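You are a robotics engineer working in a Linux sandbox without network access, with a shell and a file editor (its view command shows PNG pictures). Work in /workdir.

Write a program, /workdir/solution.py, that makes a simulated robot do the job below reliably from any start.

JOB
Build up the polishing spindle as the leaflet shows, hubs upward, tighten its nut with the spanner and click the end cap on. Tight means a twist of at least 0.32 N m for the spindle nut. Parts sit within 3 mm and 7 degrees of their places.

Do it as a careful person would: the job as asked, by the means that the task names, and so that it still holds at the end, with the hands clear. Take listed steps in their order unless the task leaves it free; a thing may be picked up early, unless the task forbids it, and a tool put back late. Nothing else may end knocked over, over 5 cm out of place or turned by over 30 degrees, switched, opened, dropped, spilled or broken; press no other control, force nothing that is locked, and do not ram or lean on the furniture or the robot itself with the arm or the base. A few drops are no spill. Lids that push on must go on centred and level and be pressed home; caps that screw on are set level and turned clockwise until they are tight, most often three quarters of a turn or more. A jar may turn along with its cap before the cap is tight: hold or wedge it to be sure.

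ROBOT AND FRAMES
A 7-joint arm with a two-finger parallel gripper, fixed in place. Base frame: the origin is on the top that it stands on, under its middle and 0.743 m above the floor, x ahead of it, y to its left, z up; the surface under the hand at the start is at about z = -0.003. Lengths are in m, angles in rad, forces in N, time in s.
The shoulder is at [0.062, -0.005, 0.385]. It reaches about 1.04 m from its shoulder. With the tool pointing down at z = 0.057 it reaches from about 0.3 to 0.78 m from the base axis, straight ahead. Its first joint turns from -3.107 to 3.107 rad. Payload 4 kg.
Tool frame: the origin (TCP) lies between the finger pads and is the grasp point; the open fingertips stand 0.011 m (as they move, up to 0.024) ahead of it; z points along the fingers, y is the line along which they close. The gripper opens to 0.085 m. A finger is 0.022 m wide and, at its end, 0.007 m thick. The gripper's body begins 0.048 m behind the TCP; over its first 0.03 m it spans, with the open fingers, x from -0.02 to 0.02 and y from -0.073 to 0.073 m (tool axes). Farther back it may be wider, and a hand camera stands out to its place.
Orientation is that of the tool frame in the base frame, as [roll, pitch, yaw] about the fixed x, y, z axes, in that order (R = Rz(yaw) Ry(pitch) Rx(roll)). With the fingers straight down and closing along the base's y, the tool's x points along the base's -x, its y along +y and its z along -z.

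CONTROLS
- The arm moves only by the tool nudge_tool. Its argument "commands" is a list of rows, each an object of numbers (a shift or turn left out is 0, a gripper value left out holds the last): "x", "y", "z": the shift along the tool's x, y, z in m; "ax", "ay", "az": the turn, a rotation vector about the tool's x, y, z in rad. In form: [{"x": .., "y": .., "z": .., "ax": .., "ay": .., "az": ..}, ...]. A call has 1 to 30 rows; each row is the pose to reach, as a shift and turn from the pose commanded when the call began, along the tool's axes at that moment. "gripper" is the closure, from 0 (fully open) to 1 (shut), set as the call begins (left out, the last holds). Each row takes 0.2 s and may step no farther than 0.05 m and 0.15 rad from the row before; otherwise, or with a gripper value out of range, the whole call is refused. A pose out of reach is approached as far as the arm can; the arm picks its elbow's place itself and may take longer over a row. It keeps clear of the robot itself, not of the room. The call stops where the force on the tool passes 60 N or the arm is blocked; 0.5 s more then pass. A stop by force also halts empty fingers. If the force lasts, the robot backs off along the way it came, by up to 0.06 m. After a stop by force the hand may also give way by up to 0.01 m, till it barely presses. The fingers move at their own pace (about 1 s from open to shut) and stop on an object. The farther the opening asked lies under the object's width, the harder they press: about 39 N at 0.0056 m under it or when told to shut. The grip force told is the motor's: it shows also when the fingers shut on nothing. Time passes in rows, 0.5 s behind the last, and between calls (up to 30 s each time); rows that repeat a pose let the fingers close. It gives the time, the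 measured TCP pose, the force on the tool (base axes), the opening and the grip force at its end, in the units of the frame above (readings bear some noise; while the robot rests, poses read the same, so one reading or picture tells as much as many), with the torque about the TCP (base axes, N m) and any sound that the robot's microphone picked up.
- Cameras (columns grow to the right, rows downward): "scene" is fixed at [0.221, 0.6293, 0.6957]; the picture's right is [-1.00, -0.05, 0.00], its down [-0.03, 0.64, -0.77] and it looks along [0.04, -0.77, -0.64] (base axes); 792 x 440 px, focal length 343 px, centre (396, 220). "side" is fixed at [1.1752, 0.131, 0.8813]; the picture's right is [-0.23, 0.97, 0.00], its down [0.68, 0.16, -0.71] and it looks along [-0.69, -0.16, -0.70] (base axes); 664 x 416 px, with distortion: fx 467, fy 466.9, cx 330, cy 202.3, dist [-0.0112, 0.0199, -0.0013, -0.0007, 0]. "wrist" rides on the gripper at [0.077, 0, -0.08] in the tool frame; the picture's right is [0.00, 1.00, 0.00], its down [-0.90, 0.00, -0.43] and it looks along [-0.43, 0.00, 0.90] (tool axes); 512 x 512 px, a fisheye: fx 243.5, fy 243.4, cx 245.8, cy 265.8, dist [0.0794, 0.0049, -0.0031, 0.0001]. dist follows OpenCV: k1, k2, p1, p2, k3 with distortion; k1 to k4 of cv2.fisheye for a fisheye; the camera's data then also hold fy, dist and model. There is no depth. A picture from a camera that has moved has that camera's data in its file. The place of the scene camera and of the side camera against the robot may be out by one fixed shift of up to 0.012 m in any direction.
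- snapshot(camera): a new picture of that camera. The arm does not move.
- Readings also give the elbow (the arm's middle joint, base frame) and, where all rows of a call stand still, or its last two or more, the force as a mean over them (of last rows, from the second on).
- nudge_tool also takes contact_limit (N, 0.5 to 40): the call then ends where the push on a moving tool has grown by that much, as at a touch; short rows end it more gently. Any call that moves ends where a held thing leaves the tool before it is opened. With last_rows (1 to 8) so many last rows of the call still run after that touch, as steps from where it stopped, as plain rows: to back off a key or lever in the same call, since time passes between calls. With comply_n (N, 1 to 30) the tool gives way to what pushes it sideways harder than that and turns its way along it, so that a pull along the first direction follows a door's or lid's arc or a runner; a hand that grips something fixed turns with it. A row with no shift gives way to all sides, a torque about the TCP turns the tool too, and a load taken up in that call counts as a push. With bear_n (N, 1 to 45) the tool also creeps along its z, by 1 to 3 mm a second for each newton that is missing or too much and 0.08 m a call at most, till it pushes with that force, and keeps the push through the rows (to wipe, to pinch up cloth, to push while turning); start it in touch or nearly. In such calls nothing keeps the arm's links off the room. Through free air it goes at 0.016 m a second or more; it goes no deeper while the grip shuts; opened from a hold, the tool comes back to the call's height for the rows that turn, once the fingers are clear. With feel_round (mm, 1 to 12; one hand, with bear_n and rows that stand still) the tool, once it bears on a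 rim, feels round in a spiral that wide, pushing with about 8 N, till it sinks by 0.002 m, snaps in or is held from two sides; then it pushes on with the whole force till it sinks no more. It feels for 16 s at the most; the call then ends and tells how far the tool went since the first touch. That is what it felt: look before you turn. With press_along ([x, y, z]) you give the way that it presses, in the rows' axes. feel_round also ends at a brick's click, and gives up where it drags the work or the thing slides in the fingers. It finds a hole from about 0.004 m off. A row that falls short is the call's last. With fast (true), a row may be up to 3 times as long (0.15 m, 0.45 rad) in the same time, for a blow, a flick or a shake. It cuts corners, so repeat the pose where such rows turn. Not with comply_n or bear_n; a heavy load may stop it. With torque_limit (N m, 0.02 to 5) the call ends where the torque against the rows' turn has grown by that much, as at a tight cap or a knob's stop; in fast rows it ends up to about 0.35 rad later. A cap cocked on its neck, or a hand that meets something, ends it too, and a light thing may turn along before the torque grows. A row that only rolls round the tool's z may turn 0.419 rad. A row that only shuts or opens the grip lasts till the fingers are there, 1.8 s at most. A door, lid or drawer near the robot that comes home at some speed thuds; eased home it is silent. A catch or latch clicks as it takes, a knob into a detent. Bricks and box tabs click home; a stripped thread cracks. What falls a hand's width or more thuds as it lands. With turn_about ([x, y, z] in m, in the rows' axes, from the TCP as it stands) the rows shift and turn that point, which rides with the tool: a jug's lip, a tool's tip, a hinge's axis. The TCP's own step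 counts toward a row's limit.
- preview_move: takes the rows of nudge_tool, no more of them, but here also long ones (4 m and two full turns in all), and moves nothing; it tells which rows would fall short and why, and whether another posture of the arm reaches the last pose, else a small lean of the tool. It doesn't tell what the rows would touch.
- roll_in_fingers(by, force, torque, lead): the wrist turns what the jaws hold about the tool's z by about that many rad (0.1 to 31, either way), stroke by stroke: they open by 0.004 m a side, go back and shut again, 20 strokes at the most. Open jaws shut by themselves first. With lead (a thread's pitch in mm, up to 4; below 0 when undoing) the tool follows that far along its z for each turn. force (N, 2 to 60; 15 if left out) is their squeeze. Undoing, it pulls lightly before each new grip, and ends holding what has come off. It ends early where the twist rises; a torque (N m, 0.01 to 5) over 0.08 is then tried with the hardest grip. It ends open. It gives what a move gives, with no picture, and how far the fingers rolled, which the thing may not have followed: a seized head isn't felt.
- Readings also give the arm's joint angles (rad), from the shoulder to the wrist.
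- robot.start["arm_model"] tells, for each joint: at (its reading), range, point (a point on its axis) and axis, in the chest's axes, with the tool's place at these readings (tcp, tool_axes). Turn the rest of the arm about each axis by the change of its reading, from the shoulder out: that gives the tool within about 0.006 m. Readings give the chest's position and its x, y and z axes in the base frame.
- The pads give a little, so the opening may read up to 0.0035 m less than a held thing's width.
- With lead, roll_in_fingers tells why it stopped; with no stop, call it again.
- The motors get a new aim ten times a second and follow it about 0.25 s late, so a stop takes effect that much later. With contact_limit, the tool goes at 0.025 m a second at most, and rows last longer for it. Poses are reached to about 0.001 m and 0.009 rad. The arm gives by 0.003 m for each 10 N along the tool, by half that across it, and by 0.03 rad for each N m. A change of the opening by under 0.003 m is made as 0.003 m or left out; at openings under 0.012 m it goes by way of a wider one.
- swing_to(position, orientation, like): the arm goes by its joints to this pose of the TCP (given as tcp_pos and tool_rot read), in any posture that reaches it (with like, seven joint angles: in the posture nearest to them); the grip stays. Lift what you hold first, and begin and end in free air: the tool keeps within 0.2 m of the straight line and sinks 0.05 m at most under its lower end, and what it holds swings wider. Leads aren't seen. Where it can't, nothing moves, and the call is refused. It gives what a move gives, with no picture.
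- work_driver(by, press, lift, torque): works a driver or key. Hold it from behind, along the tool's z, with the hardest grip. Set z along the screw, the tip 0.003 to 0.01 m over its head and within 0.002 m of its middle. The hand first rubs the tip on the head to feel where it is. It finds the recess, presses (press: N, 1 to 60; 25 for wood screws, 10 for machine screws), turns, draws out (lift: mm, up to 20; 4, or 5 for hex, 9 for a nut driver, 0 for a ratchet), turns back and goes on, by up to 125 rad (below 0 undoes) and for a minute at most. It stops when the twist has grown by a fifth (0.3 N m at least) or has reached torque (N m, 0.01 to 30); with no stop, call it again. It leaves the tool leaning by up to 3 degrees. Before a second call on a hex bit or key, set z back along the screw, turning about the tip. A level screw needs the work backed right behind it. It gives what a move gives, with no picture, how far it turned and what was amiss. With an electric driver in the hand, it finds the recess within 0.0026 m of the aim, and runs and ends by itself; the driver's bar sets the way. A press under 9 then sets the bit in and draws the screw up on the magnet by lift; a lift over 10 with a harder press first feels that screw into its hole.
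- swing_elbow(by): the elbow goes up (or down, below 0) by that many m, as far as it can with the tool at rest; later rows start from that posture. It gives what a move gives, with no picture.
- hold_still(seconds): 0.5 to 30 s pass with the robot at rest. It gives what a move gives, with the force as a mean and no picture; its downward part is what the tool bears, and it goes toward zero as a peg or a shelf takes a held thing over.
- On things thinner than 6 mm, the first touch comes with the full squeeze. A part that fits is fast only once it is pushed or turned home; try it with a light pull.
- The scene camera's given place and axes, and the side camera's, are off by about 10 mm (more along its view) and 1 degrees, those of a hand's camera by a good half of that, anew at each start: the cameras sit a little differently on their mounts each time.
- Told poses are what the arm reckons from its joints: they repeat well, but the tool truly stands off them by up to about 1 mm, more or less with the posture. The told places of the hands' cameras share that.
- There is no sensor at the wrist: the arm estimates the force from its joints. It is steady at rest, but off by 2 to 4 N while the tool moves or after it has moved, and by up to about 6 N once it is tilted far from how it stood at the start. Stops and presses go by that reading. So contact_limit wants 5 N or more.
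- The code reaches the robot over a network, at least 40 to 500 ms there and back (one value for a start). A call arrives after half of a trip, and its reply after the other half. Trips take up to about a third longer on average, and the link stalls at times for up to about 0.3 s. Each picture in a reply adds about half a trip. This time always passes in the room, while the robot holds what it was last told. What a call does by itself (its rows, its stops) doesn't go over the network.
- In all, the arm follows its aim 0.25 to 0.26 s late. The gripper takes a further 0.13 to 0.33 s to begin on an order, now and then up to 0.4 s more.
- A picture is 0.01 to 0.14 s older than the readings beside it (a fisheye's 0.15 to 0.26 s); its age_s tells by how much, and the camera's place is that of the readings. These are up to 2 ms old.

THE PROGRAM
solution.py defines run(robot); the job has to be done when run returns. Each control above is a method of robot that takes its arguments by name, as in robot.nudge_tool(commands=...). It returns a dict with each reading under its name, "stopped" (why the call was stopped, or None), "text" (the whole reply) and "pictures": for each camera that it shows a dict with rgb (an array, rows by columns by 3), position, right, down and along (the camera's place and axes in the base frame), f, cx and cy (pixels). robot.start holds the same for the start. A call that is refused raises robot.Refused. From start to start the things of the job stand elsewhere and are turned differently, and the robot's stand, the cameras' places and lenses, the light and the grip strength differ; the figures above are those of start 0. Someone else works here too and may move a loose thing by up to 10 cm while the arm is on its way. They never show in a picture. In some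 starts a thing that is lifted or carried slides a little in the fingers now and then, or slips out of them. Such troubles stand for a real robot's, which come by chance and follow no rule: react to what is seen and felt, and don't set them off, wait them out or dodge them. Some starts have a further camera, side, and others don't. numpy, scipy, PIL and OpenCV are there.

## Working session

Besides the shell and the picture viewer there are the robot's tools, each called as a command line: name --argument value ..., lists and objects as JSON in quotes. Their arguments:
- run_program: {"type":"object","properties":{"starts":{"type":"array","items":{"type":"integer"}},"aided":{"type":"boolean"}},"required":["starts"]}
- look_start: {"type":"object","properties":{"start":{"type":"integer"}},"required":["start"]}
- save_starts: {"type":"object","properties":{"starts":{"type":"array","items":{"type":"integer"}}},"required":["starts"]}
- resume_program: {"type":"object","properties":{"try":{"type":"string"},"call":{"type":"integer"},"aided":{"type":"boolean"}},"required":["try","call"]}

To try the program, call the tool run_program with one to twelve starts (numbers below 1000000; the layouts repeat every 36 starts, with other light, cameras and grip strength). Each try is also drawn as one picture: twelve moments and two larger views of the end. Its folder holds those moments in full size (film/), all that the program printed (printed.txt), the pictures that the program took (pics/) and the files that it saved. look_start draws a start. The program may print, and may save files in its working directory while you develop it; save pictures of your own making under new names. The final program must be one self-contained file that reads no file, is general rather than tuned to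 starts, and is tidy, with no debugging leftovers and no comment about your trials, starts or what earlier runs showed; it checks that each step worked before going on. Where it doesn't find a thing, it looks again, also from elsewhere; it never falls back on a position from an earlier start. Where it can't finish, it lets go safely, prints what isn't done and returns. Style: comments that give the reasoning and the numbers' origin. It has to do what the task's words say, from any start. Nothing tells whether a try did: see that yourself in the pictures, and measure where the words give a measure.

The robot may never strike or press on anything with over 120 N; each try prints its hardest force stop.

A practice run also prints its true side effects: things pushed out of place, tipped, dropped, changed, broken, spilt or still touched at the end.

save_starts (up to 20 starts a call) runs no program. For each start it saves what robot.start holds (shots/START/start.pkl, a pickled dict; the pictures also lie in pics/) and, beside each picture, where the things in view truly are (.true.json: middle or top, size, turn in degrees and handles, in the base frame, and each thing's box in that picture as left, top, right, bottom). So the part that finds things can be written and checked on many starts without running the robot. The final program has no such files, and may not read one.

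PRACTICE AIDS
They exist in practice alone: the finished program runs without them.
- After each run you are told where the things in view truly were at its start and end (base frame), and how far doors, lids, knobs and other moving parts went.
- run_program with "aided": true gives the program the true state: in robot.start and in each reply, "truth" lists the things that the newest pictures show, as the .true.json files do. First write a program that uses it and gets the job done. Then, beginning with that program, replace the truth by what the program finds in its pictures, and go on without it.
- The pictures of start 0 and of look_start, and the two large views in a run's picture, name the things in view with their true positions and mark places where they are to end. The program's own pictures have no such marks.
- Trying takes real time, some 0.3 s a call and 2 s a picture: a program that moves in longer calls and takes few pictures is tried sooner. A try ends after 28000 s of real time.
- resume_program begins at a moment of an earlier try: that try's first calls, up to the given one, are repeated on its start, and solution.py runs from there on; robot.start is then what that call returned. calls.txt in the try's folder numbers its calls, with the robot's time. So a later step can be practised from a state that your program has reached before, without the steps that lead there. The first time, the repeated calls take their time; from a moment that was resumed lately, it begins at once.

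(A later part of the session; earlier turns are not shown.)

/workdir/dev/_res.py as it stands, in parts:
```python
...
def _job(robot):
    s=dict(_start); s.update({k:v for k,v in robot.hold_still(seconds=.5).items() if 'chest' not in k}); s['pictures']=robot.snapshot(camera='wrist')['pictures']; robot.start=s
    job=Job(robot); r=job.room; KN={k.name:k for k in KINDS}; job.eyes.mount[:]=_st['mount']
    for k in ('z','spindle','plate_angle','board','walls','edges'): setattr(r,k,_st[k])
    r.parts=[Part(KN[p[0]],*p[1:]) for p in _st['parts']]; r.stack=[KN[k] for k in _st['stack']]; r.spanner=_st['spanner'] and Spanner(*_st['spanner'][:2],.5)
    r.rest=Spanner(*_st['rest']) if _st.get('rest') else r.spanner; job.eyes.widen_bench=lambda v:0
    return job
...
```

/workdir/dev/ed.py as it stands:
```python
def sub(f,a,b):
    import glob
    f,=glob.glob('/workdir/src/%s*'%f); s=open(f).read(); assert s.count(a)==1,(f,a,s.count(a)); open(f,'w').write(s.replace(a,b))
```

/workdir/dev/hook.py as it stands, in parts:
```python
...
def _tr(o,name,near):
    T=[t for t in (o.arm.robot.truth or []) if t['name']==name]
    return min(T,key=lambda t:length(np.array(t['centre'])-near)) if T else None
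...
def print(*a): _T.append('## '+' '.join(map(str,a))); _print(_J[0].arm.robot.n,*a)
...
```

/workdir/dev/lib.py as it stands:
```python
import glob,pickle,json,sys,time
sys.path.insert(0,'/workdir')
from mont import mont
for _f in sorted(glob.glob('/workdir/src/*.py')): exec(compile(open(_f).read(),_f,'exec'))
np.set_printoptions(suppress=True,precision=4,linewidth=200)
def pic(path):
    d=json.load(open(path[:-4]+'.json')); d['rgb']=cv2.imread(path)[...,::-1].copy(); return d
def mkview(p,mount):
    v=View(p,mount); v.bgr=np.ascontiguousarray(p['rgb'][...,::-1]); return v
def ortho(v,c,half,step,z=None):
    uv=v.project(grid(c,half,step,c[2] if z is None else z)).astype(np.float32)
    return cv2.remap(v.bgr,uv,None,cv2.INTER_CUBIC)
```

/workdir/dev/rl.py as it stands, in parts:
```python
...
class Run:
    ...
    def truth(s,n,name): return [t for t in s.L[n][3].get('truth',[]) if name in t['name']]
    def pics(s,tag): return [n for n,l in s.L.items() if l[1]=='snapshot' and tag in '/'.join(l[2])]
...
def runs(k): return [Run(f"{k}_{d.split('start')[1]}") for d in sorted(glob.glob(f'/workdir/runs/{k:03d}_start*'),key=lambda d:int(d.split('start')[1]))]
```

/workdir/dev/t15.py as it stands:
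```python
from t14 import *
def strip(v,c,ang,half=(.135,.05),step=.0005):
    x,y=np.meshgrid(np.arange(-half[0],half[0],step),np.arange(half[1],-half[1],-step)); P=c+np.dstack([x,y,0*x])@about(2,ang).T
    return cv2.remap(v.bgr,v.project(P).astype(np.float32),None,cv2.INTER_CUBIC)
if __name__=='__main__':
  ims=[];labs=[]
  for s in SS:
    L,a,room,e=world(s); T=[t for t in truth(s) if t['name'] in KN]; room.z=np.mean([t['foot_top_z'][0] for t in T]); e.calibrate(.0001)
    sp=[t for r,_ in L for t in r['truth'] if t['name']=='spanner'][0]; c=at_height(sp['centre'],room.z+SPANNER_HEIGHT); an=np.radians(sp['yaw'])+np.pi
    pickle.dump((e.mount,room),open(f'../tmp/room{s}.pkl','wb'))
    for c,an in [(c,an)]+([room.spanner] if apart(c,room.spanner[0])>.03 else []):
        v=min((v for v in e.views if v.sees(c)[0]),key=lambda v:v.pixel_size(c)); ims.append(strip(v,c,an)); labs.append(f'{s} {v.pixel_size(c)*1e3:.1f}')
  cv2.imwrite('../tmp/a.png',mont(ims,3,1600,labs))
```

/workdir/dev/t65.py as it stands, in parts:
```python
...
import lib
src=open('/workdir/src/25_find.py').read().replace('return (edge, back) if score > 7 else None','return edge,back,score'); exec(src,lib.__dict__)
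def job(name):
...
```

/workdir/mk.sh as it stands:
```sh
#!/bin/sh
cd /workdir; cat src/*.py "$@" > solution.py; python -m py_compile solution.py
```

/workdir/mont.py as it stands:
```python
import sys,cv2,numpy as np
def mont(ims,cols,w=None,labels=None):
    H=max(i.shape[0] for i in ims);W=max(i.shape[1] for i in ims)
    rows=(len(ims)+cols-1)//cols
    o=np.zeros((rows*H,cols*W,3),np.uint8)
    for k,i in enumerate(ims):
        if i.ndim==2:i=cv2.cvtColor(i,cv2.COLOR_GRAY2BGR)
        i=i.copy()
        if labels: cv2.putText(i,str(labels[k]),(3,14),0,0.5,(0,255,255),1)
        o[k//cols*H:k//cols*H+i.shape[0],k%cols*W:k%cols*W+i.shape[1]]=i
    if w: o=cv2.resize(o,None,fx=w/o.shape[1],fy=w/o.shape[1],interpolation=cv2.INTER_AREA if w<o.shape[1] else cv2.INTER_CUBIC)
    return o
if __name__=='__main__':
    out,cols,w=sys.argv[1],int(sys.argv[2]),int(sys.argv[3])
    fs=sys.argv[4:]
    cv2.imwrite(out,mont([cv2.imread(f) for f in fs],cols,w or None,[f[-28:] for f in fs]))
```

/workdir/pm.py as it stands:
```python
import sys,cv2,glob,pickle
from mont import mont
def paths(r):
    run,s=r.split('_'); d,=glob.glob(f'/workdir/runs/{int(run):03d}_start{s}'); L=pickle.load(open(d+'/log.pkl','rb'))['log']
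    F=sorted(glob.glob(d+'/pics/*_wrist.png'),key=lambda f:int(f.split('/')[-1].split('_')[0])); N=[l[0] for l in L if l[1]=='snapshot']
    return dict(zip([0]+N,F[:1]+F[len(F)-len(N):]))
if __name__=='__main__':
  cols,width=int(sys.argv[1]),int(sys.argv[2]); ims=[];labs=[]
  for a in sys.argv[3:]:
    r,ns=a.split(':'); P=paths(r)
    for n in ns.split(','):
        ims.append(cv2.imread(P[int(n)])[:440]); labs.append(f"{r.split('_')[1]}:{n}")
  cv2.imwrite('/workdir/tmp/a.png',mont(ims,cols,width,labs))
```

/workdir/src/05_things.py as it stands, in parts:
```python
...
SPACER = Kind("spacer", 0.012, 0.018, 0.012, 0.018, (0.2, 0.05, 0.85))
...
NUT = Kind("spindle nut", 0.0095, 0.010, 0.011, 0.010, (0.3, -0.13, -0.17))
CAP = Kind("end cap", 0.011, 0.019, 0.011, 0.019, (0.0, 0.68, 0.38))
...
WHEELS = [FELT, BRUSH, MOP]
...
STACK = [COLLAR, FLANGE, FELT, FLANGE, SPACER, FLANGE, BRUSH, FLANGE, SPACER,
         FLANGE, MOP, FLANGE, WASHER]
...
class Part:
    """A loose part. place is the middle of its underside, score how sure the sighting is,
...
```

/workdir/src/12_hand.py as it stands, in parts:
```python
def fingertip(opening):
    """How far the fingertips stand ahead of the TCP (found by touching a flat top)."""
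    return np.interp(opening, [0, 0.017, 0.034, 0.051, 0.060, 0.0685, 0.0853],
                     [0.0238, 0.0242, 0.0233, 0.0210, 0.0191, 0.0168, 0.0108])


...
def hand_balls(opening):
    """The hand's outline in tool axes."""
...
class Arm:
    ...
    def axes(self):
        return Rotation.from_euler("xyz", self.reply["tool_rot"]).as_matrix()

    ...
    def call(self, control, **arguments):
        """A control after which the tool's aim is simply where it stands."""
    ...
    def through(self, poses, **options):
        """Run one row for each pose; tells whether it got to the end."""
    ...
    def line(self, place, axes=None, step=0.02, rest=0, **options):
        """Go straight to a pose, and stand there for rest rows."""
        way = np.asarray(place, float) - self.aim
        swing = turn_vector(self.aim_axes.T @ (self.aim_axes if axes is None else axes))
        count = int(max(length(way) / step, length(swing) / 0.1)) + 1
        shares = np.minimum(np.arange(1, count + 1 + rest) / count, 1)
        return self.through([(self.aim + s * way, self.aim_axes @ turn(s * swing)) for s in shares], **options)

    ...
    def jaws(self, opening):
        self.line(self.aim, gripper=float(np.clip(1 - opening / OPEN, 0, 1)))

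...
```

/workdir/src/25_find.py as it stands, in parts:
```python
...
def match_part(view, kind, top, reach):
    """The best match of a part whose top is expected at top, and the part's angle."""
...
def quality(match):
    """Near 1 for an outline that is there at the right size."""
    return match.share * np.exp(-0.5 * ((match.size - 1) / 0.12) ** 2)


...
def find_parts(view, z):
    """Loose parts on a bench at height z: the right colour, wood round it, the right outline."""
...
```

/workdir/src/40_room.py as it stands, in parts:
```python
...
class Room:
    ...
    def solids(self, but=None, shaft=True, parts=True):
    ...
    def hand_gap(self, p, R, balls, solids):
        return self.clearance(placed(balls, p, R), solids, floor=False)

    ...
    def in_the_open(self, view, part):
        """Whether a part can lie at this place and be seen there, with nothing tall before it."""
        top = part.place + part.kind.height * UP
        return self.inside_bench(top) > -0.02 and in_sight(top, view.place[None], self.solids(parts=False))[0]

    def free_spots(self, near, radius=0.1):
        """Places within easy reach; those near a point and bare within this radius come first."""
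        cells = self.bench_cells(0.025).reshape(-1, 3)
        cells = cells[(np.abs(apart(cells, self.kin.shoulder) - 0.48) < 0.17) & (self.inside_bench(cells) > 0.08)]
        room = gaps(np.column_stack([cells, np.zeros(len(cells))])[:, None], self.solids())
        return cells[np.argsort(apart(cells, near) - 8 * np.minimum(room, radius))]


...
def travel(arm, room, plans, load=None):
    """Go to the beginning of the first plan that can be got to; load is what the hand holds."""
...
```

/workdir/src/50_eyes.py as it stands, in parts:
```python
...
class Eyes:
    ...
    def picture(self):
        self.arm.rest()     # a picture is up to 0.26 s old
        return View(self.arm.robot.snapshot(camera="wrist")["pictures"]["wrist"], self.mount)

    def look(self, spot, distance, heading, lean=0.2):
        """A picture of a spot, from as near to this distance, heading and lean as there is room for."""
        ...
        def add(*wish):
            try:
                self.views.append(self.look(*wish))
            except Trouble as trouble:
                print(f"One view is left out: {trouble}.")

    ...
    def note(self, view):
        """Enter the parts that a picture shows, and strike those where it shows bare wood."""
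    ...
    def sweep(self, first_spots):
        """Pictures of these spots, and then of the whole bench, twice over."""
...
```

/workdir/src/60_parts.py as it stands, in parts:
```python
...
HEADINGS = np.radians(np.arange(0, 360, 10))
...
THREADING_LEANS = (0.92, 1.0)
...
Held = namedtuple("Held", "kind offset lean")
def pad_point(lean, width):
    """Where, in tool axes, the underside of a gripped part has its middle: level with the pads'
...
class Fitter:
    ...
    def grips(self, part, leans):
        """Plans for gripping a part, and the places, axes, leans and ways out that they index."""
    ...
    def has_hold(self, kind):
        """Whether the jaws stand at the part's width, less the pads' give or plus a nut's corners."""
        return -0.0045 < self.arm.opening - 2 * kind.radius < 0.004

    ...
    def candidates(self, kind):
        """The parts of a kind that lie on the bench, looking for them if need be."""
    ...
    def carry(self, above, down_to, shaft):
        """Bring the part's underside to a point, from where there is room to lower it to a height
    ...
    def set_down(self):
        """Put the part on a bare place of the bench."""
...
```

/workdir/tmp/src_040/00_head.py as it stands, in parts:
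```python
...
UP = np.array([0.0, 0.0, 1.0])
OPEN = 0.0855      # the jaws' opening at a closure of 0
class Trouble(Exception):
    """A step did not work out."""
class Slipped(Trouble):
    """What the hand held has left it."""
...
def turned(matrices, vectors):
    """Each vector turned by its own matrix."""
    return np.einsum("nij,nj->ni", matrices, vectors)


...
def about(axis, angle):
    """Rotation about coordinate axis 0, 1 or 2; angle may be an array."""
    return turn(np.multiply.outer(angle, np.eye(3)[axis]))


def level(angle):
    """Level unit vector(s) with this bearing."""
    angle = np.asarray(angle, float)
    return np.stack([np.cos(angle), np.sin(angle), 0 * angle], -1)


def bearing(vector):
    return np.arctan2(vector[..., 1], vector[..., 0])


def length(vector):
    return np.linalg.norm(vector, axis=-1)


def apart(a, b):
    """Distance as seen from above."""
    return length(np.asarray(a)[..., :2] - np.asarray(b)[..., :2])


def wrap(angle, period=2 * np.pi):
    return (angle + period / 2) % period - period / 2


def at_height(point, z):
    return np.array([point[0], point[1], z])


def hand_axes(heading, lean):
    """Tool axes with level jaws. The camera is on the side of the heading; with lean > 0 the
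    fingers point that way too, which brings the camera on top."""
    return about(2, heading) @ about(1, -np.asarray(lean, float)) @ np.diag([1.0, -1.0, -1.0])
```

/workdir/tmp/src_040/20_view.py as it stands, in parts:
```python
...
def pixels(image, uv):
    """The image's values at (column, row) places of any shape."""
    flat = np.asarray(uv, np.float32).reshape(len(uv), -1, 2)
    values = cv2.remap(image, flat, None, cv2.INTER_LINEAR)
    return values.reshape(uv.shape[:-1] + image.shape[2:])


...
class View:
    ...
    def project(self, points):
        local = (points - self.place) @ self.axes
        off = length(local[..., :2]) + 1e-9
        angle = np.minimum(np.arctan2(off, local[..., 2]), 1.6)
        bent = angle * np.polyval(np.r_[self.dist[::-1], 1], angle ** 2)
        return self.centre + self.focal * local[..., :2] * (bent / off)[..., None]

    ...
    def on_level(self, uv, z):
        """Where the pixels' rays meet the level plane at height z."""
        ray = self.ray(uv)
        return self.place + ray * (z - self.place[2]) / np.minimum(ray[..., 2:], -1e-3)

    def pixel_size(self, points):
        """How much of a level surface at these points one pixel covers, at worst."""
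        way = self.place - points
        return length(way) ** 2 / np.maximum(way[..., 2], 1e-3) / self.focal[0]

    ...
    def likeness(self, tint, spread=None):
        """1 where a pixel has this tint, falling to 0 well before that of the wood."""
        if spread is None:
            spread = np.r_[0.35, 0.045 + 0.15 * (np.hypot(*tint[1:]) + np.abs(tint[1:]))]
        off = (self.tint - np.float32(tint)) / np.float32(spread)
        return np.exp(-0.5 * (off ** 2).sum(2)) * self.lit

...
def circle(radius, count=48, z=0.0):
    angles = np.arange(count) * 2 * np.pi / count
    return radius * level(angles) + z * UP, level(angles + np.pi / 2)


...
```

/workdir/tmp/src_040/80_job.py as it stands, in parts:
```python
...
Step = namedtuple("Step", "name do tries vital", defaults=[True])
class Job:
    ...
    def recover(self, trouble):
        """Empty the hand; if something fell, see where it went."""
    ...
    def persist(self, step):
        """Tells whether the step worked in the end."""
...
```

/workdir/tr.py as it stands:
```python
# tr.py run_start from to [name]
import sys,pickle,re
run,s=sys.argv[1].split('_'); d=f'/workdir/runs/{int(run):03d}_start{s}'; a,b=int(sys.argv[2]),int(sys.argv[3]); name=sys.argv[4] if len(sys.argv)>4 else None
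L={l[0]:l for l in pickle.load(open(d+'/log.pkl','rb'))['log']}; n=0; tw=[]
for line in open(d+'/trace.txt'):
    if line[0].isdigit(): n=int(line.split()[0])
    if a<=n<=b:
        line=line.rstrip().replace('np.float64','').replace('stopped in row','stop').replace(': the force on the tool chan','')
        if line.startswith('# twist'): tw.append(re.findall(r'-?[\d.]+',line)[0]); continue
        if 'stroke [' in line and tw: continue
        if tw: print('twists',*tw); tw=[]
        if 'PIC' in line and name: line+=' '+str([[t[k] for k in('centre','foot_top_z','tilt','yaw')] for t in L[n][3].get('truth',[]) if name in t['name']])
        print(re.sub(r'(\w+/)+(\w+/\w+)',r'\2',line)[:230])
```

View /workdir/tmp/a.png

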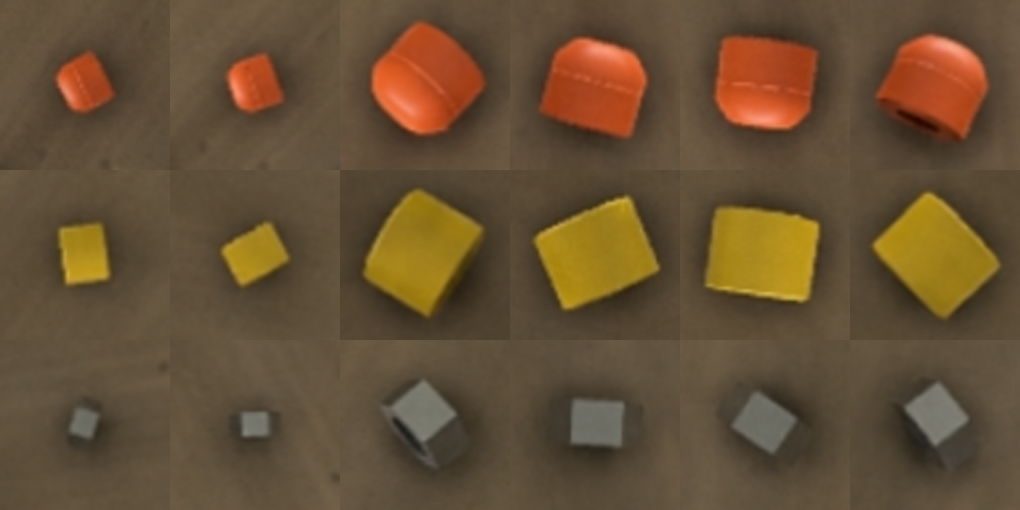

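```bash
cd /workdir/dev; cat > e43.py <<'E'
from ed import sub
import glob
sub('05','''SURE = 0.45 ''','''# Rings (radius, height over the middle) that span the parts which are tall enough to topple.
PROFILES = {SPACER: [(0.012, -0.009), (0.012, 0.009)],
            CAP: [(0.011, -0.0095), (0.011, 0.002), (0.0098, 0.0065), (0.007, 0.0095)]}
SURE = 0.45 ''')
sub('05','''    and grain the size of a pixel in it."""

    def __init__(self, kind, place, angle=0.0, score=1.0, grain=0.0):
        self.kind, self.place, self.angle = kind, np.array(place, float), angle
        self.score, self.grain = score, grain
''','''    and grain the size of a pixel in it. toppled counts the quarter turns by which it has fallen
    over; angle is then the bearing of its top, and for a nut that of a flat."""

    def __init__(self, kind, place, angle, score, grain, toppled=0):
        self.kind, self.place, self.angle = kind, np.array(place, float), angle
        self.score, self.grain, self.toppled = score, grain, toppled
''')
sub('20','''    def edge(self, uv, normal):''','''    def hue_likeness(self, tint):
        """The same for a surface that may be lit in any way."""
        return self.likeness(tint, np.r_[0.8, 0.1 + 0.3 * np.abs(tint[1:])])

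    def edge(self, uv, normal):''')
sub('50','''        # Light differs with the height, so only the hue is held to closely.
        like = view.likeness(kind.tint, np.r_[0.8, 0.1 + 0.3 * np.abs(kind.tint[1:])])
''','''        like = view.hue_likeness(kind.tint)
''')
sub('25','''def best_of_each_place(parts):''','''def find_toppled(view, z, kind):
    """Parts of this kind that have fallen over: patches of its colour, whose reach in each
    direction is compared with that of the part as it stands and as it may lie."""
    ways, directions = np.radians(np.arange(0, 360, 3)), circle(1, 36)[0][:, :2]
    poses = np.concatenate([about(2, ways) @ about(1, np.pi / 2), [np.eye(3)]])
    shapes = np.vstack([circle(radius, 24, up)[0] for radius, up in PROFILES[kind]]) @ poses.transpose(0, 2, 1)
    like = cv2.resize(view.hue_likeness(kind.tint) * view.clear, None, fx=3, fy=3, interpolation=cv2.INTER_CUBIC)
    found = []
    for contour in cv2.findContours(np.uint8(like > 0.3), cv2.RETR_EXTERNAL, cv2.CHAIN_APPROX_NONE)[0]:
        uv = (contour[:, 0] - 1) / 3
        middle = view.on_level(uv.mean(0), z + kind.radius)
        grain = view.pixel_size(middle)
        if grain > 0.002 or len(uv) < 80:
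            continue
        # What is left over after a shift and an even swell, which blur brings.
        excess = (uv @ directions.T).max(0) - (view.project(middle + shapes) @ directions.T).max(1)
        fits, misfits = np.linalg.lstsq(np.column_stack([directions, np.ones(36)]), excess.T, rcond=None)[:2]
        best = misfits.argmin()
        if misfits[best] > 36 * 0.5 ** 2 or abs(fits[2, best]) > 1.5:
            continue
        place = at_height(view.on_level(uv.mean(0) + fits[:2, best], middle[2]), z)
        if misfits[best] < 0.4 * misfits[-1]:
            found.append(Part(kind, place, ways[best], 1.0, grain, toppled=1))
        elif kind is CAP:       # upside down, it shows its dark mouth
            mouth, lip = (pixels(view.tint[..., 0], view.project(place + circle(radius, 12, kind.height)[0])).mean()
                          for radius in (0.003, 0.0085))
            found += [Part(kind, place, 0.0, 1.0, grain, toppled=2)] * bool(mouth < lip - 0.5)
    return found


def best_of_each_place(parts):''')
sub('50','''        for new in find_parts(view, room.z):
            olds''','''        toppled = [part for kind in PROFILES if kind in room.fallen for part in find_toppled(view, room.z, kind)]
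        for new in best_of_each_place(toppled + find_parts(view, room.z)):
            olds''')
sub('40','''        self.spindle = None ''','''        self.fallen = set()        # kinds of which one has slipped out of the fingers
        self.spindle = None ''')
sub('80','''            self.fitter.held, self.tightener.held = None, False
''','''            self.room.fallen.add(self.fitter.wanted)
            self.fitter.held, self.tightener.held = None, False
''')
sub('60','''        self.held = None

    def back_off''','''        self.wanted = self.held = None      # the kind whose turn it is, and what the hand holds

    def back_off''')
sub('60','''ANY_LEANS = (''','''TIPPING_LEANS = (-0.7, -0.57, 0.87, 1.0)      # a right angle apart; under -0.7 the camera would meet the bench
ANY_LEANS = (''')
f,=glob.glob('/workdir/src/60*'); s=open(f).read()
a,b=s.index('    def grips(self'),s.index('    def has_hold(')
s=s[:a]+'''    def grips(self, part, leans):
        """Plans for gripping a part, and the places, axes, leans and ways out that they index."""
        kind, turns = part.kind, HEADINGS
        if part.toppled == 1:       # the fingers slant toward its foot, of which a spacer has two
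            turns = np.radians([170, 180, 190] + [-10, 0, 10] * (kind is SPACER))
        turns, leans = (a.ravel() for a in np.meshgrid(turns, leans))
        R = hand_axes(part.angle + turns + np.pi * (leans < 0), leans)
        floor, cost = part.place + (kind.rim_height if kind in WHEELS else 0) * UP, 0
        if part.toppled == 1:       # the foot is to be flush with the pads' foremost corner
            floor, cost = floor - 0.006 * level(part.angle + turns), 12 * np.abs(wrap(turns, np.pi))
        elif kind is NUT:           # it is best held by its flats
            cost = 12 * np.abs(wrap(turns + np.pi / 2, np.pi / 3))
        p = floor - turned(R, pad_point(leans, 2 * kind.radius))
        out = 0.03 * (UP - R[:, :, 2])
        plans = self.room.plans(self.arm.joints, [(p + share * out, R) for share in (1, 0.3, 0.02)],
                                hand_balls(2 * kind.radius + 0.011), self.room.solids(part), cost)
        return plans, list(zip(p, R, leans, out))

    def approach(self, part, leans):
        """Bring the open fingers before a part. Gives the grip that is planned."""
        plans, choices = self.grips(part, leans)
        self.arm.jaws(2 * part.kind.radius + 0.011)
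        return choices[travel(self.arm, self.room, plans).index]

'''+s[b:]
a,b=s.index('    def pick(self'),s.index('    def candidates(')
s=s[:a]+'''    def close_on(self, part, p, R, lean, out):
        """Grip a part and lift it. The fingertips find the floor by touch and close 1 mm above it;
        they advance as they close."""
        arm, kind, width = self.arm, part.kind, 2 * part.kind.radius
        self.room.parts.remove(part)
        arm.line(p + 0.3 * out, R)
        if arm.line(p + 0.012 * UP, step=0.005, contact_limit=8):
            arm.line(p - 0.008 * UP, step=0.0025, contact_limit=6)
        rise = arm.place[2] - p[2] + (fingertip(width) - fingertip(arm.opening)) * np.cos(lean)
        if -0.004 < rise < 0.016:       # after a fall, it may lie with one edge on something
            arm.line(p + (rise + 0.001) * UP, R)
            arm.jaws(width - 0.01)
        if not self.has_hold(kind):
            arm.jaws(width + 0.011)
            arm.line(p + out, R)
            self.eyes.note(self.eyes.picture())
            raise Trouble(f"the fingers did not get hold of the {kind.name}")
        self.held = Held(kind, (part.place + max(rise, 0) * UP - arm.place) @ R * [1, 0, 1], lean)
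        arm.through([(arm.aim + 0.012 * UP, R), (arm.aim + out / 2, R), (p + out, R)])

    def see_again(self, part, view):
        """The part as a new picture shows it; None if it is not there."""
        self.eyes.note(view)
        return next((other for other in self.room.parts
                     if other.kind is part.kind and apart(other.place, part.place) < part.kind.radius), None)

    def pick(self, part, leans):
        """Pick up a part that stands upright."""
        room, kind = self.room, part.kind
        p, R, lean, out = self.approach(part, leans)

        # It may have been moved meanwhile, or have been mistaken from afar.
        view = self.eyes.picture()
        there = self.see_again(part, view)
        match, _ = match_part(view, kind, part.place + kind.height * UP, 0.006)
        if not there or there.toppled or quality(match) < 0.4:
            room.parts = [other for other in room.parts if other is not part]
            raise Trouble(f"the {kind.name} does not stand where it was seen")
        there.place = at_height(view.on_level(match.pixel, room.z + kind.height), room.z)
        p = p + there.place - at_height(p + R @ pad_point(lean, 2 * kind.radius), room.z)
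        if room.hand_gap(p[None] + 0.001 * UP, R[None], hand_balls(self.arm.opening), room.solids(there))[0] < 0:
            raise Trouble(f"something lies in the way to the {kind.name}")
        self.close_on(there, p, R, lean, out)

    def stand_up(self, part):
        """Grip a toppled part aslant, tip the hand through a right angle and set it down, until it stands."""
        for _ in range(4):
            part = self.see_again(part, self.eyes.look(part.place, 0.17, bearing(self.arm.axes[:, 0]), 0.45))
            if not part or not part.toppled:
                return
            self.close_on(part, *self.approach(part, TIPPING_LEANS))
            lean = self.held.lean - np.sign(self.held.lean) * np.pi / 2
            self.held = Held(part.kind, pad_point(lean, 2 * part.kind.radius), lean)
            part = self.set_down()

'''+s[b:]
a,b=s.index('    def candidates('),s.index('        # The far ones go first')
s=s[:a]+'''    def candidates(self, kind):
        """The parts of a kind that stand on the bench, after looking for them and righting them if need be."""
        room = self.room

        def known(least):
            return [part for part in room.parts if part.kind is kind and part.score > least]

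        if not known(SURE):
            for _ in self.eyes.sweep([part.place for part in room.parts if part.score <= SURE]):
                if known(SURE):
                    break
        for part in known(SURE):
            if part.toppled:
                self.stand_up(part)
        standing = [part for part in known(SURE) or known(0) if not part.toppled]
        if not standing:
            raise Trouble(f"no {kind.name} is seen standing on the bench")
        return standing

    def take(self, kind, leans):
        """Get a part of this kind into the hand, at one of these leans."""
        self.wanted = kind
'''+s[b:]
open(f,'w').write(s)
E
python e43.py; cat > t82.py <<'E'
from rl import *
import lib,sys
src=open('/workdir/src/25_find.py').read().replace("        if misfits[best] > 36","        DBG.append((middle,grain,np.sqrt(misfits[:-1].min()/36),np.sqrt(misfits[-1]/36),fits[2,best],np.degrees(ways[misfits[:-1].argmin()])))\n        if misfits[best] > 36"); lib.DBG=[]; exec(src,lib.__dict__)
for name,N in (('43_110',None),('42_114',[640,878,858,1041,1076,874,258,658,1082,250])):
  r=Run(name)
  for n in N or r.pics('look'):
    v=r.view(n)
    for kind in (CAP,SPACER):
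        lib.DBG.clear(); F=lib.find_toppled(v,r.z,kind)
        for t in r.truth(n,kind.name):
            if t['tilt']<30: continue
            for d in lib.DBG:
                if apart(d[0],t['centre'])<.02: print(n,kind.name,'g%.1f lie %.2f up %.2f swell %.2f way %.0f'%(d[1]*1e3,*d[2:]),[((f.place-t['centre'])[:2]*1e3).round(1) for f in F if apart(f.place,t['centre'])<.02])
E
python t82.py
```

```text
27 end cap g1.2 lie 0.45 up 0.62 swell 0.13 way 111 []
30 end cap g1.2 lie 0.46 up 0.64 swell 0.11 way 108 []
34 end cap g0.7 lie 0.37 up 1.16 swell 0.50 way 111 [array([0. , 0.8])]
37 end cap g0.6 lie 0.51 up 1.27 swell 0.27 way 111 []
41 end cap g0.6 lie 0.49 up 1.25 swell 0.27 way 111 [array([-0.2,  0.4])]
45 end cap g0.6 lie 0.83 up 1.62 swell -0.36 way 111 []
67 spacer g1.2 lie 0.40 up 0.98 swell 0.66 way 90 [array([0.4, 0.4])]
70 spacer g1.2 lie 0.44 up 0.99 swell 0.55 way 90 [array([0.1, 0.1])]
73 spacer g0.6 lie 0.31 up 1.95 swell 0.45 way 270 [array([-0. ,  0.3])]
76 spacer g0.6 lie 0.41 up 2.06 swell 0.79 way 90 [array([0.4, 0.1])]
79 spacer g0.6 lie 0.47 up 2.02 swell 0.55 way 270 [array([0.5, 0. ])]
82 spacer g0.6 lie 0.44 up 2.02 swell 0.51 way 270 [array([0.1, 0.1])]
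640 spacer g1.0 lie 0.33 up 1.36 swell 0.49 way 105 [array([0.1, 0.1])]
878 spacer g1.1 lie 1.81 up 2.31 swell -6.39 way 249 []
858 spacer g1.1 lie 1.23 up 1.04 swell 0.14 way 300 []
1041 spacer g1.2 lie 0.35 up 1.03 swell 0.70 way 102 [array([1. , 0.7])]
1076 spacer g1.6 lie 0.35 up 0.66 swell -0.23 way 102 [array([ 0.6, -0. ])]
874 spacer g1.2 lie 0.40 up 0.85 swell 0.81 way 282 [array([1. , 0.6])]
258 spacer g1.4 lie 0.27 up 0.70 swell 0.25 way 102 [array([0. , 0.5])]
658 spacer g1.4 lie 0.19 up 0.86 swell 0.31 way 285 [array([-0.1,  0.4])]
1082 spacer g1.6 lie 0.29 up 0.68 swell 0.13 way 102 [array([0.1, 0.7])]
250 spacer g1.3 lie 0.28 up 1.00 swell 1.08 way 282 [array([ 0.1, -0.1])]
```

```bash
cd /workdir/dev; cat > t83.py <<'E'
from rl import *
import lib
from scipy.optimize import minimize
src=open('/workdir/src/25_find.py').read().replace("        if misfits[best] > 36","        DBG.append((middle,grain,np.sqrt(misfits[:-1].min()/36),np.sqrt(misfits[-1]/36),fits[2,best]))\n        if misfits[best] > 36"); lib.DBG=[]; exec(src,lib.__dict__)
r=Run('43_110'); V=[r.view(n) for n in (27,34,37,41,45)]
for v in V: 
    L=v.hue_likeness(CAP.tint); v.hue_likeness=lambda t,L=L:L
def f(x,show=0):
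    lib.PROFILES[CAP]=[(.011,-.0095),(.011,x[0]*1e-3),(x[1]*1e-3,x[2]*1e-3),(x[3]*1e-3,.0095)]; lib.DBG.clear()
    for v in V: lib.find_toppled(v,r.z,CAP)
    D=[d for d in lib.DBG if apart(d[0],(.519,.107))<.02]
    if show: print(np.round([d[2:] for d in D],2))
    return sum(d[2]**2 for d in D)
o=minimize(f,[2,9.8,6.5,7],method='Nelder-Mead',options=dict(maxfev=150,initial_simplex=np.array([2,9.8,6.5,7])+np.vstack([np.zeros(4),-np.diag([2,.6,1,1])]))); print(o.x); f(o.x,1)
cv2.imwrite('/workdir/tmp/a.png',np.hstack([cv2.resize(cv2.getRectSubPix(v.hue_likeness(0),(64,64),tuple(map(float,v.project(np.array([.519,.107,.006]))))),(170,170))*255 for v in V]))
E
python t83.py
```

```text
[-0.1291 11.195   5.2198  7.066 ]
[[ 0.37  0.62 -0.  ]
 [ 0.27  1.24  0.25]
 [ 0.41  1.27  0.03]
 [ 0.38  1.25  0.02]
 [ 0.6   1.67 -0.62]][ WARN:0@5.882] global loadsave.cpp:1063 imwrite_ Unsupported depth image for selected encoder is fallbacked to CV_8U.
```

View /workdir/tmp/a.png

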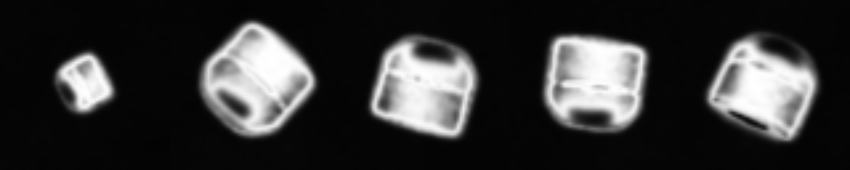

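```bash
cd /workdir/dev; cat > e44.py <<'E'
from ed import sub
sub('20','''    def hue_likeness(self, tint):
        """The same for a surface that may be lit in any way."""
        return self.likeness(tint, np.r_[0.8, 0.1 + 0.3 * np.abs(tint[1:])])
''','''    def hue_strength(self, tint):
        """How much of a strong tint's hue each pixel has; gloss and shade change this little."""
        hue = self.tint[..., 1:] @ [1, 1j] / complex(*tint[1:])
        return np.float32((hue.real - 1.2 * np.abs(hue.imag)) * np.exp(0.7 * self.tint[..., 0]) * self.clear)
''')
sub('50','''        like = view.hue_likeness(kind.tint)
''','''        # Light differs with the height, so only the hue is held to closely.
        like = view.likeness(kind.tint, np.r_[0.8, 0.1 + 0.3 * np.abs(kind.tint[1:])])
''')
sub('25','view.hue_likeness(kind.tint) * view.clear','view.hue_strength(kind.tint)')
E
python e44.py; sed -i 's/hue_likeness/hue_strength/g; s/(170,170))\*255/(170,170))*400/' t83.py; python t83.py 2>/dev/null
```

```text
[ 0.4704 11.2891  4.7213  7.2461]
[[ 0.37  0.6   0.39]
 [ 0.2   1.23  0.58]
 [ 0.35  1.28  0.41]
 [ 0.35  1.28  0.34]
 [ 0.37  1.49 -0.05]]
```

```bash
cd /workdir/dev; python - <<'E'
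from ed import sub
sub('05','[(0.011, -0.0095), (0.011, 0.002), (0.0098, 0.0065), (0.007, 0.0095)]','[(0.011, -0.0095), (0.011, 0.005), (0.007, 0.0095)]')
sub('25','36 * 0.5 ** 2','36 * 0.6 ** 2')
sub('25','0.4 * misfits[-1]','0.5 * misfits[-1]')
E
cat > t84.py <<'E'
from rl import *
from multiprocessing import Pool
def job(name):
    r=Run(name); room=r.room(1); out=[]; N=r.pics('look')[:40]+r.pics('pick')
    for n in N:
        v=r.view(n)
        for kind in (CAP,SPACER):
            for f in find_toppled(v,r.z,kind):
                if not room.in_the_open(v,f): continue
                t=min(r.L[n][3]['truth'],key=lambda t:length(v.project(np.array(t['centre']))-v.project(f.place+.011*UP)))
                if t['tilt']<30: out.append((name,n,r.L[n][2][-2],kind.name,f.toppled,t['name'],round(t['centre'][2],2),round(float(f.grain*1e3),1),round(float(apart(t['centre'],f.place)),2)))
    return len(N),out
if __name__=='__main__':
    cv2.setNumThreads(1)
    R=Pool(2).map(job,[r.name for r in runs(40)+runs(42)]); O=sum((o for _,o in R),[]); print(sum(n for n,_ in R),len(O))
    for o in O[:40]: print(*o)
E
python t84.py
```

```text
916 6
40_1 339 look end cap 1 end cap 0.01 1.8 0.0
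40_5 13 look end cap 1 end cap 0.0 2.0 0.0
40_34 59 look end cap 1 end cap 0.01 1.3 0.0
40_35 416 look end cap 1 end cap 0.01 1.7 0.0
42_118 219 look spacer 1 thrust washer 0.0 1.5 0.0
42_128 263 pick end cap 1 end cap 0.01 1.3 0.01
```

```bash
cd /workdir/dev; python - <<'E'
from ed import sub
sub('25','ways[best], 1.0, grain','ways[best], 0.7, grain')
sub('25','0.0, 1.0, grain','0.0, 0.7, grain')
sub('50','best_of_each_place(toppled + find_parts(view, room.z))','find_parts(view, room.z) + toppled')
E
cat > x2.py <<'E'

def _run(robot):
    job=_job(robot); f,arm,room=job.fitter,job.arm,job.room; rng=np.random.default_rng(SEED)
    for kind in KK:
        ok=job.persist(Step('take '+kind.name,lambda:f.take(kind,THREADING_LEANS if kind in STACK else [0.0]),3))
        if not ok: break
        spot=room.free_spots(room.spindle)[rng.integers(20)]; h=rng.uniform(.06,.28)
        f.carry(spot+h*UP,room.z+h,True); t=_tr(f,kind.name,f.underside); print('held tilt',t and t['tilt'])
        way=level(rng.uniform(0,6.3))*.06
        f.held=None; arm.line(arm.aim+way+.01*UP,step=.015,gripper=1-(2*kind.radius+.004)/OPEN); arm.call('hold_still',seconds=2)
        job.recover(Slipped('x')); t=_tr(f,kind.name,spot); print(kind.name,'dropped from %.2f'%h,t and (t['tilt'],round(float(apart(t['centre'],spot+way/2)),2)),[(p.toppled,round(float(p.score),2)) for p in room.parts if p.kind is kind])
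SEED=1; KK=[CAP]*7+[SPACER]*6
E
cd ..; ./mk.sh dev/hook.py dev/_res.py dev/x2.py
```

```text
(no output)
```

resume_program --try "042_start110" --call 50 --aided true

```text
start 110: the program ran to its end; ended at 1544 s after 615 calls; force stops 0; side effects: none; picture: runs/044_start110/film.png
truly, at the start (base frame, m): shaft collar middle [0.764, -0.058, 0.001], turned -32.0 degrees; flange middle [0.578, -0.039, 0.0], turned 40.0 degrees; felt wheel middle [0.842, -0.139, 0.009], turned 134.0 degrees; flange middle [0.362, -0.075, 0.0], turned -23.0 degrees; spacer middle [0.597, 0.128, 0.004], turned 99.0 degrees; flange middle [0.454, -0.138, 0.0], turned 130.0 degrees; brush wheel middle [0.676, -0.228, 0.009], turned -33.0 degrees; flange middle [0.389, 0.199, 0.0], turned -136.0 degrees; spacer middle [0.589, 0.058, 0.004], turned -167.0 degrees; flange middle [0.649, 0.023, 0.0], turned -125.0 degrees; mop wheel middle [0.29, 0.085, 0.009], turned -81.0 degrees; flange middle [0.535, -0.151, 0.0], turned 48.0 degrees; thrust washer middle [0.476, 0.17, -0.001], turned -18.0 degrees; spindle nut middle [0.389, 0.287, 0.0], turned -45.0 degrees; end cap middle [0.56, 0.095, 0.005], turned 34.0 degrees
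truly, at the end (base frame, m): shaft collar middle [0.764, -0.058, 0.001], turned -32.0 degrees; flange middle [0.578, -0.039, 0.0], turned 40.0 degrees; felt wheel middle [0.842, -0.139, 0.009], turned 134.0 degrees; flange middle [0.362, -0.075, 0.0], turned -23.0 degrees; spacer middle [0.597, 0.128, 0.004], turned 99.0 degrees; flange middle [0.454, -0.138, 0.0], turned 130.0 degrees; brush wheel middle [0.676, -0.228, 0.009], turned -33.0 degrees; flange middle [0.389, 0.199, 0.0], turned -136.0 degrees; spacer middle [0.589, 0.058, 0.004], turned -167.0 degrees; flange middle [0.649, 0.023, 0.0], turned -125.0 degrees; mop wheel middle [0.29, 0.085, 0.009], turned -81.0 degrees; flange middle [0.535, -0.151, 0.0], turned 48.0 degrees; thrust washer middle [0.476, 0.17, -0.001], turned -18.0 degrees; spindle nut middle [0.389, 0.287, 0.0], turned -45.0 degrees; end cap middle [0.276, -0.332, 0.008], turned -22.0 degrees; leaflet middle [0.459, -0.416, 0.128], turned 154.0 degrees
18 held tilt 1
24 end cap dropped from 0.27 (0, 0.17) []
238 Trying to take end cap: no end cap is seen standing on the bench.
430 Trying to take end cap: no end cap is seen standing on the bench.
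615 Trying to take end cap: no end cap is seen standing on the bench.
```

```bash
cd /workdir; python tr.py 44_110 15 25 | cut -c1-150; python pm.py 1 512 44_110:24
```

```text
15 177 swing/swing_toward [94.3 -314.7 289.2] F[2 1 0] o22.0
16 178 carry [94.8 -314.8 289.5] F[2 1 -0] o22.0
18 PIC carry/picture
# carry end cap off[-0.0 -0.0 24.4] err[0.0 0.2 1.1] tilt 1
## held tilt 1
19 181  [131.6 -266.9 299.2] F[1 1 1] o26.0  heard: thud
21 185 look/jaws [131.2 -267.2 299.1] F[1 1 1] o85.2
# OTHER POSTURE [-1.76 -0.02 0.00 2.33 -0.27 0.81 1.54] [-1.541, -0.026, 0.208, 2.339, -0.262, 0.803, 1.524]
22 187 swing/swing_toward [76.9 -243.3 289.8] F[1 2 -3] o85.2
24 PIC look/picture
## end cap dropped from 0.27 (0, 0.17) []
25 193 swing/swing_toward [520.4 -280.1 309.7] F[-0 -2 -0] o85.2
```

View /workdir/tmp/a.png

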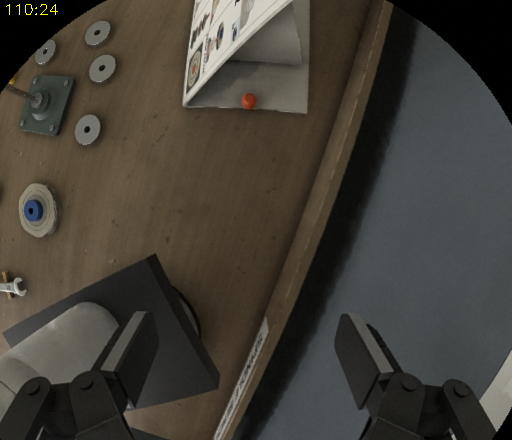

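```bash
cd /workdir/dev; python - <<'E'
s=open('x2.py').read()
s=s.replace("spot=room.free_spots(room.spindle)[rng.integers(20)]; h=rng.uniform(.06,.28)","spot=room.free_spots(room.spindle,.03)[rng.integers(5,30)]; h=rng.uniform(.08,.25)")
s=s.replace("    for kind in KK:\n","    lost=[]\n    for kind in KK:\n        if kind in lost: continue\n").replace("if not ok: break","if not ok: lost.append(kind); continue").replace("[0.0]),3))","[0.0]),2))")
s=s.replace("        f.carry(spot+h*UP,room.z+h,True); t=","        try: f.carry(spot+h*UP,room.z+h,True)\n        except Trouble: spot=at_height(arm.place,room.z); h=.05\n        t=")
s=s.replace("    lost=[]\n","    lost=[]; room.parts.sort(key=lambda p:p.kind is SPACER)\n")
open('x2.py','w').write(s)
E
cd ..; ./mk.sh dev/hook.py dev/_res.py dev/x2.py
```

```text
(no output)
```

resume_program --try "042_start110" --call 50 --aided true

```text
start 110: the program ran to its end; ended at 2387 s after 1011 calls; force stops 0; side effects: spindle spacer1 on the floor; spindle spacer2 on the floor; spindle cap on the floor; picture: runs/045_start110/film.png
truly, at the start (base frame, m): shaft collar middle [0.764, -0.058, 0.001], turned -32.0 degrees; flange middle [0.578, -0.039, 0.0], turned 40.0 degrees; felt wheel middle [0.842, -0.139, 0.009], turned 134.0 degrees; flange middle [0.362, -0.075, 0.0], turned -23.0 degrees; spacer middle [0.597, 0.128, 0.004], turned 99.0 degrees; flange middle [0.454, -0.138, 0.0], turned 130.0 degrees; brush wheel middle [0.676, -0.228, 0.009], turned -33.0 degrees; flange middle [0.389, 0.199, 0.0], turned -136.0 degrees; spacer middle [0.589, 0.058, 0.004], turned -167.0 degrees; flange middle [0.649, 0.023, 0.0], turned -125.0 degrees; mop wheel middle [0.29, 0.085,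 0.009], turned -81.0 degrees; flange middle [0.535, -0.151, 0.0], turned 48.0 degrees; thrust washer middle [0.476, 0.17, -0.001], turned -18.0 degrees; spindle nut middle [0.389, 0.287, 0.0], turned -45.0 degrees; end cap middle [0.56, 0.095, 0.005], turned 34.0 degrees
truly, at the end (base frame, m): shaft collar middle [0.764, -0.058, 0.001], turned -32.0 degrees; flange middle [0.578, -0.039, 0.0], turned 40.0 degrees; felt wheel middle [0.842, -0.139, 0.009], turned 134.0 degrees; flange middle [0.362, -0.075, 0.0], turned -23.0 degrees; spacer middle [0.578, 0.47, -0.733], turned 32.0 degrees; flange middle [0.454, -0.138, 0.0], turned 130.0 degrees; brush wheel middle [0.676, -0.228, 0.009], turned -33.0 degrees; flange middle [0.389, 0.199, 0.0], turned -136.0 degrees; spacer middle [0.983, 0.147, -0.736], turned 157.0 degrees; flange middle [0.649, 0.023, 0.0], turned -125.0 degrees; mop wheel middle [0.29, 0.085, 0.009], turned -81.0 degrees; flange middle [0.535, -0.151, 0.0], turned 48.0 degrees; thrust washer middle [0.476, 0.17, -0.001], turned -18.0 degrees; spindle nut middle [0.389, 0.287, 0.0], turned -45.0 degrees; end cap middle [0.624, 0.328, -0.734], turned 2.0 degrees; spanner middle [0.22, 0.308, 0.01], turned -111.0 degrees
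16 held tilt 0
22 end cap dropped from 0.24 (90, 0.22) []
235 Trying to take end cap: no end cap is seen standing on the bench.
415 Trying to take end cap: no end cap is seen standing on the bench.
430 held tilt 0
436 spacer dropped from 0.24 (0, 0.08) [(0, 0.68), (1, 0.7)]
478 held tilt None
484 spacer dropped from 0.22 None [(0, 0.57), (1, 0.7)]
529 held tilt 180
535 spacer dropped from 0.17 (180, 0.48) [(0, 0.74)]
552 held tilt 179
559 spacer dropped from 0.17 (90, 0.02) [(1, 0.7)]
599 held tilt 180
608 spacer dropped from 0.21 (0, 0.51) []
812 Trying to take spacer: no spacer is seen standing on the bench.
1010 Trying to take spacer: no spacer is seen standing on the bench.
```

```bash
cd /workdir; ls runs | tail -3; python tr.py 45_110 436 480 | cut -c1-140
```

```text
043_start110
044_start110
045_start110
436 PIC look/picture
## spacer dropped from 0.24 (0, 0.08) [(0, 0.68), (1, 0.7)]
437 1127 swing/swing_toward [561.7 217.4 52.2] F[-0 4 -4] o85.2
439 PIC look/picture
440 1130 approach/jaws [561.5 217.7 52.5] F[-0 4 -4] o35.2
441 1134 swing/swing_toward [561.0 168.2 100.2] F[-2 6 -1] o35.2
442 1137 swing/swing_toward [559.9 151.8 68.9] F[-1 4 -0] o35.2
443 1138 stand_up/close_on [576.4 150.7 33.8] F[-1 3 -2] o35.2
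444 1139 stand_up/close_on [583.7 150.7 31.5] F[-1 3 -1] o35.2
445 1142 stand_up/close_on [583.2 151.8 18.8] F[-2 2 0] o35.2 stop 9g
446 1142 stand_up/close_on [583.0 150.3 20.0] F[-2 3 -1] o35.2
447 1144 close_on/jaws [583.0 151.4 20.2] F[-3 3 -0] o24.0
448 1145 stand_up/close_on [559.5 150.8 69.5] F[-0 1 -1] o24.0
449 1148 swing/swing_toward [548.6 142.4 100.0] F[-1 2 -2] o24.0
450 1151 swing/swing_toward [383.1 187.4 99.6] F[-0 1 -4] o24.0
451 1154 swing/swing_toward [515.1 116.2 60.5] F[-2 4 -3] o24.0
452 1155 set_down/carry [514.7 116.7 61.5] F[-3 4 -3] o24.0
454 PIC carry/picture
# carry spacer off[10.3 0.0 24.4] err[-3.7 4.5 0.2] tilt 179
455 1160 set_down/lead [514.9 115.6 21.0] F[-3 3 -0] o24.0 stop 16
456 1161 let_go/jaws [515.0 115.5 20.9] F[-3 3 -1] o36.0
457 1162 back_off/shift [489.7 146.1 66.8] F[-2 4 -4] o36.0
458 1164 look/jaws [489.6 146.1 66.6] F[-3 4 -4] o85.2
459 1168 swing/swing_toward [524.0 105.5 99.5] F[-2 2 -3] o85.2
460 1172 swing/swing_toward [558.3 64.5 70.5] F[-1 -0 -2] o85.2
462 PIC look/picture
463 1175 approach/jaws [558.1 64.6 70.4] F[-1 -0 -2] o34.4
464 1177 swing/swing_toward [574.6 41.4 100.2] F[-1 -1 -4] o34.4
465 1179 swing/swing_toward [595.5 24.0 66.8] F[-1 -1 -4] o34.4
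467 PIC pick/picture
468 1181 pick/close_on [591.7 40.6 33.2] F[-1 -1 -3] o34.4
469 1182 pick/close_on [590.8 47.3 30.9] F[1 -1 -1] o34.4
470 1184 pick/close_on [591.3 47.0 18.1] F[-1 -1 0] o34.4 stop 8g
471 1185 pick/close_on [591.3 46.9 19.2] F[-2 -2 -2] o34.4
472 1187 close_on/jaws [591.2 47.0 18.9] F[-2 -2 -2] o24.0
473 1188 pick/close_on [594.5 23.7 66.5] F[-1 -2 -3] o24.0
# pick spacer at[590 58 -4] off[-11.6 -0.0 22.9] lean 0.92
# persist ('take spacer', True, 473)
474 1190 swing/swing_toward [509.5 74.8 310.3] F[-1 -2 -2] o24.0
475 1192 swing/swing_toward [424.7 125.8 239.9] F[-0 -0 -2] o24.0
476 1192 carry [426.1 125.3 239.4] F[0 0 -2] o24.0
478 PIC carry/picture
# carry spacer off[-11.6 -0.0 22.9]
## held tilt None
479 1195  [375.4 157.4 249.2] F[-1 -2 -3] o28.0  heard: thud
```

```bash
cd /workdir/dev; python res.py 42_115 1; cat > x3.py <<'E'

def _tip(job,part):
    f=job.fitter
    f.close_on(part,*f.approach(part,TIPPING_LEANS)); lean=f.held.lean-np.sign(f.held.lean)*np.pi/2
    f.held=Held(part.kind,pad_point(lean,2*part.kind.radius),lean); return f.set_down()
def _run(robot):
    job=_job(robot); f,arm,room=job.fitter,job.arm,job.room; room.fallen|={CAP,SPACER}
    for kind,n in ((CAP,1),(CAP,2),(CAP,1),(CAP,2),(SPACER,1),(SPACER,1)):
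      try:
        f.wanted=kind; part=_tip(job,f.candidates(kind)[0])
        if n==2:
            part=f.see_again(part,job.eyes.look(part.place,.17,bearing(arm.axes[:,0]),.45)); part.angle+=np.pi; part=_tip(job,part)
        room.parts.remove(part); job.recover(Slipped('x')); t=_tr(f,kind.name,part.place)
        print(kind.name,n,'true tilt',t and t['tilt'],[(p.toppled,round(float(p.score),2)) for p in room.parts if p.kind is kind])
        ok=job.persist(Step('take '+kind.name,lambda:f.take(kind,THREADING_LEANS if kind in STACK else [0.0]),3))
        if not ok: break
        part=f.set_down(); job.eyes.note(job.eyes.picture()); t=_tr(f,kind.name,part.place); print('  in the end tilt',t and t['tilt'])
      except Trouble as e: print('harness',e)
E
cd ..; ./mk.sh dev/hook.py dev/_res.py dev/x3.py
```

```text
/workdir/runs/042_start115 call 49 []
```

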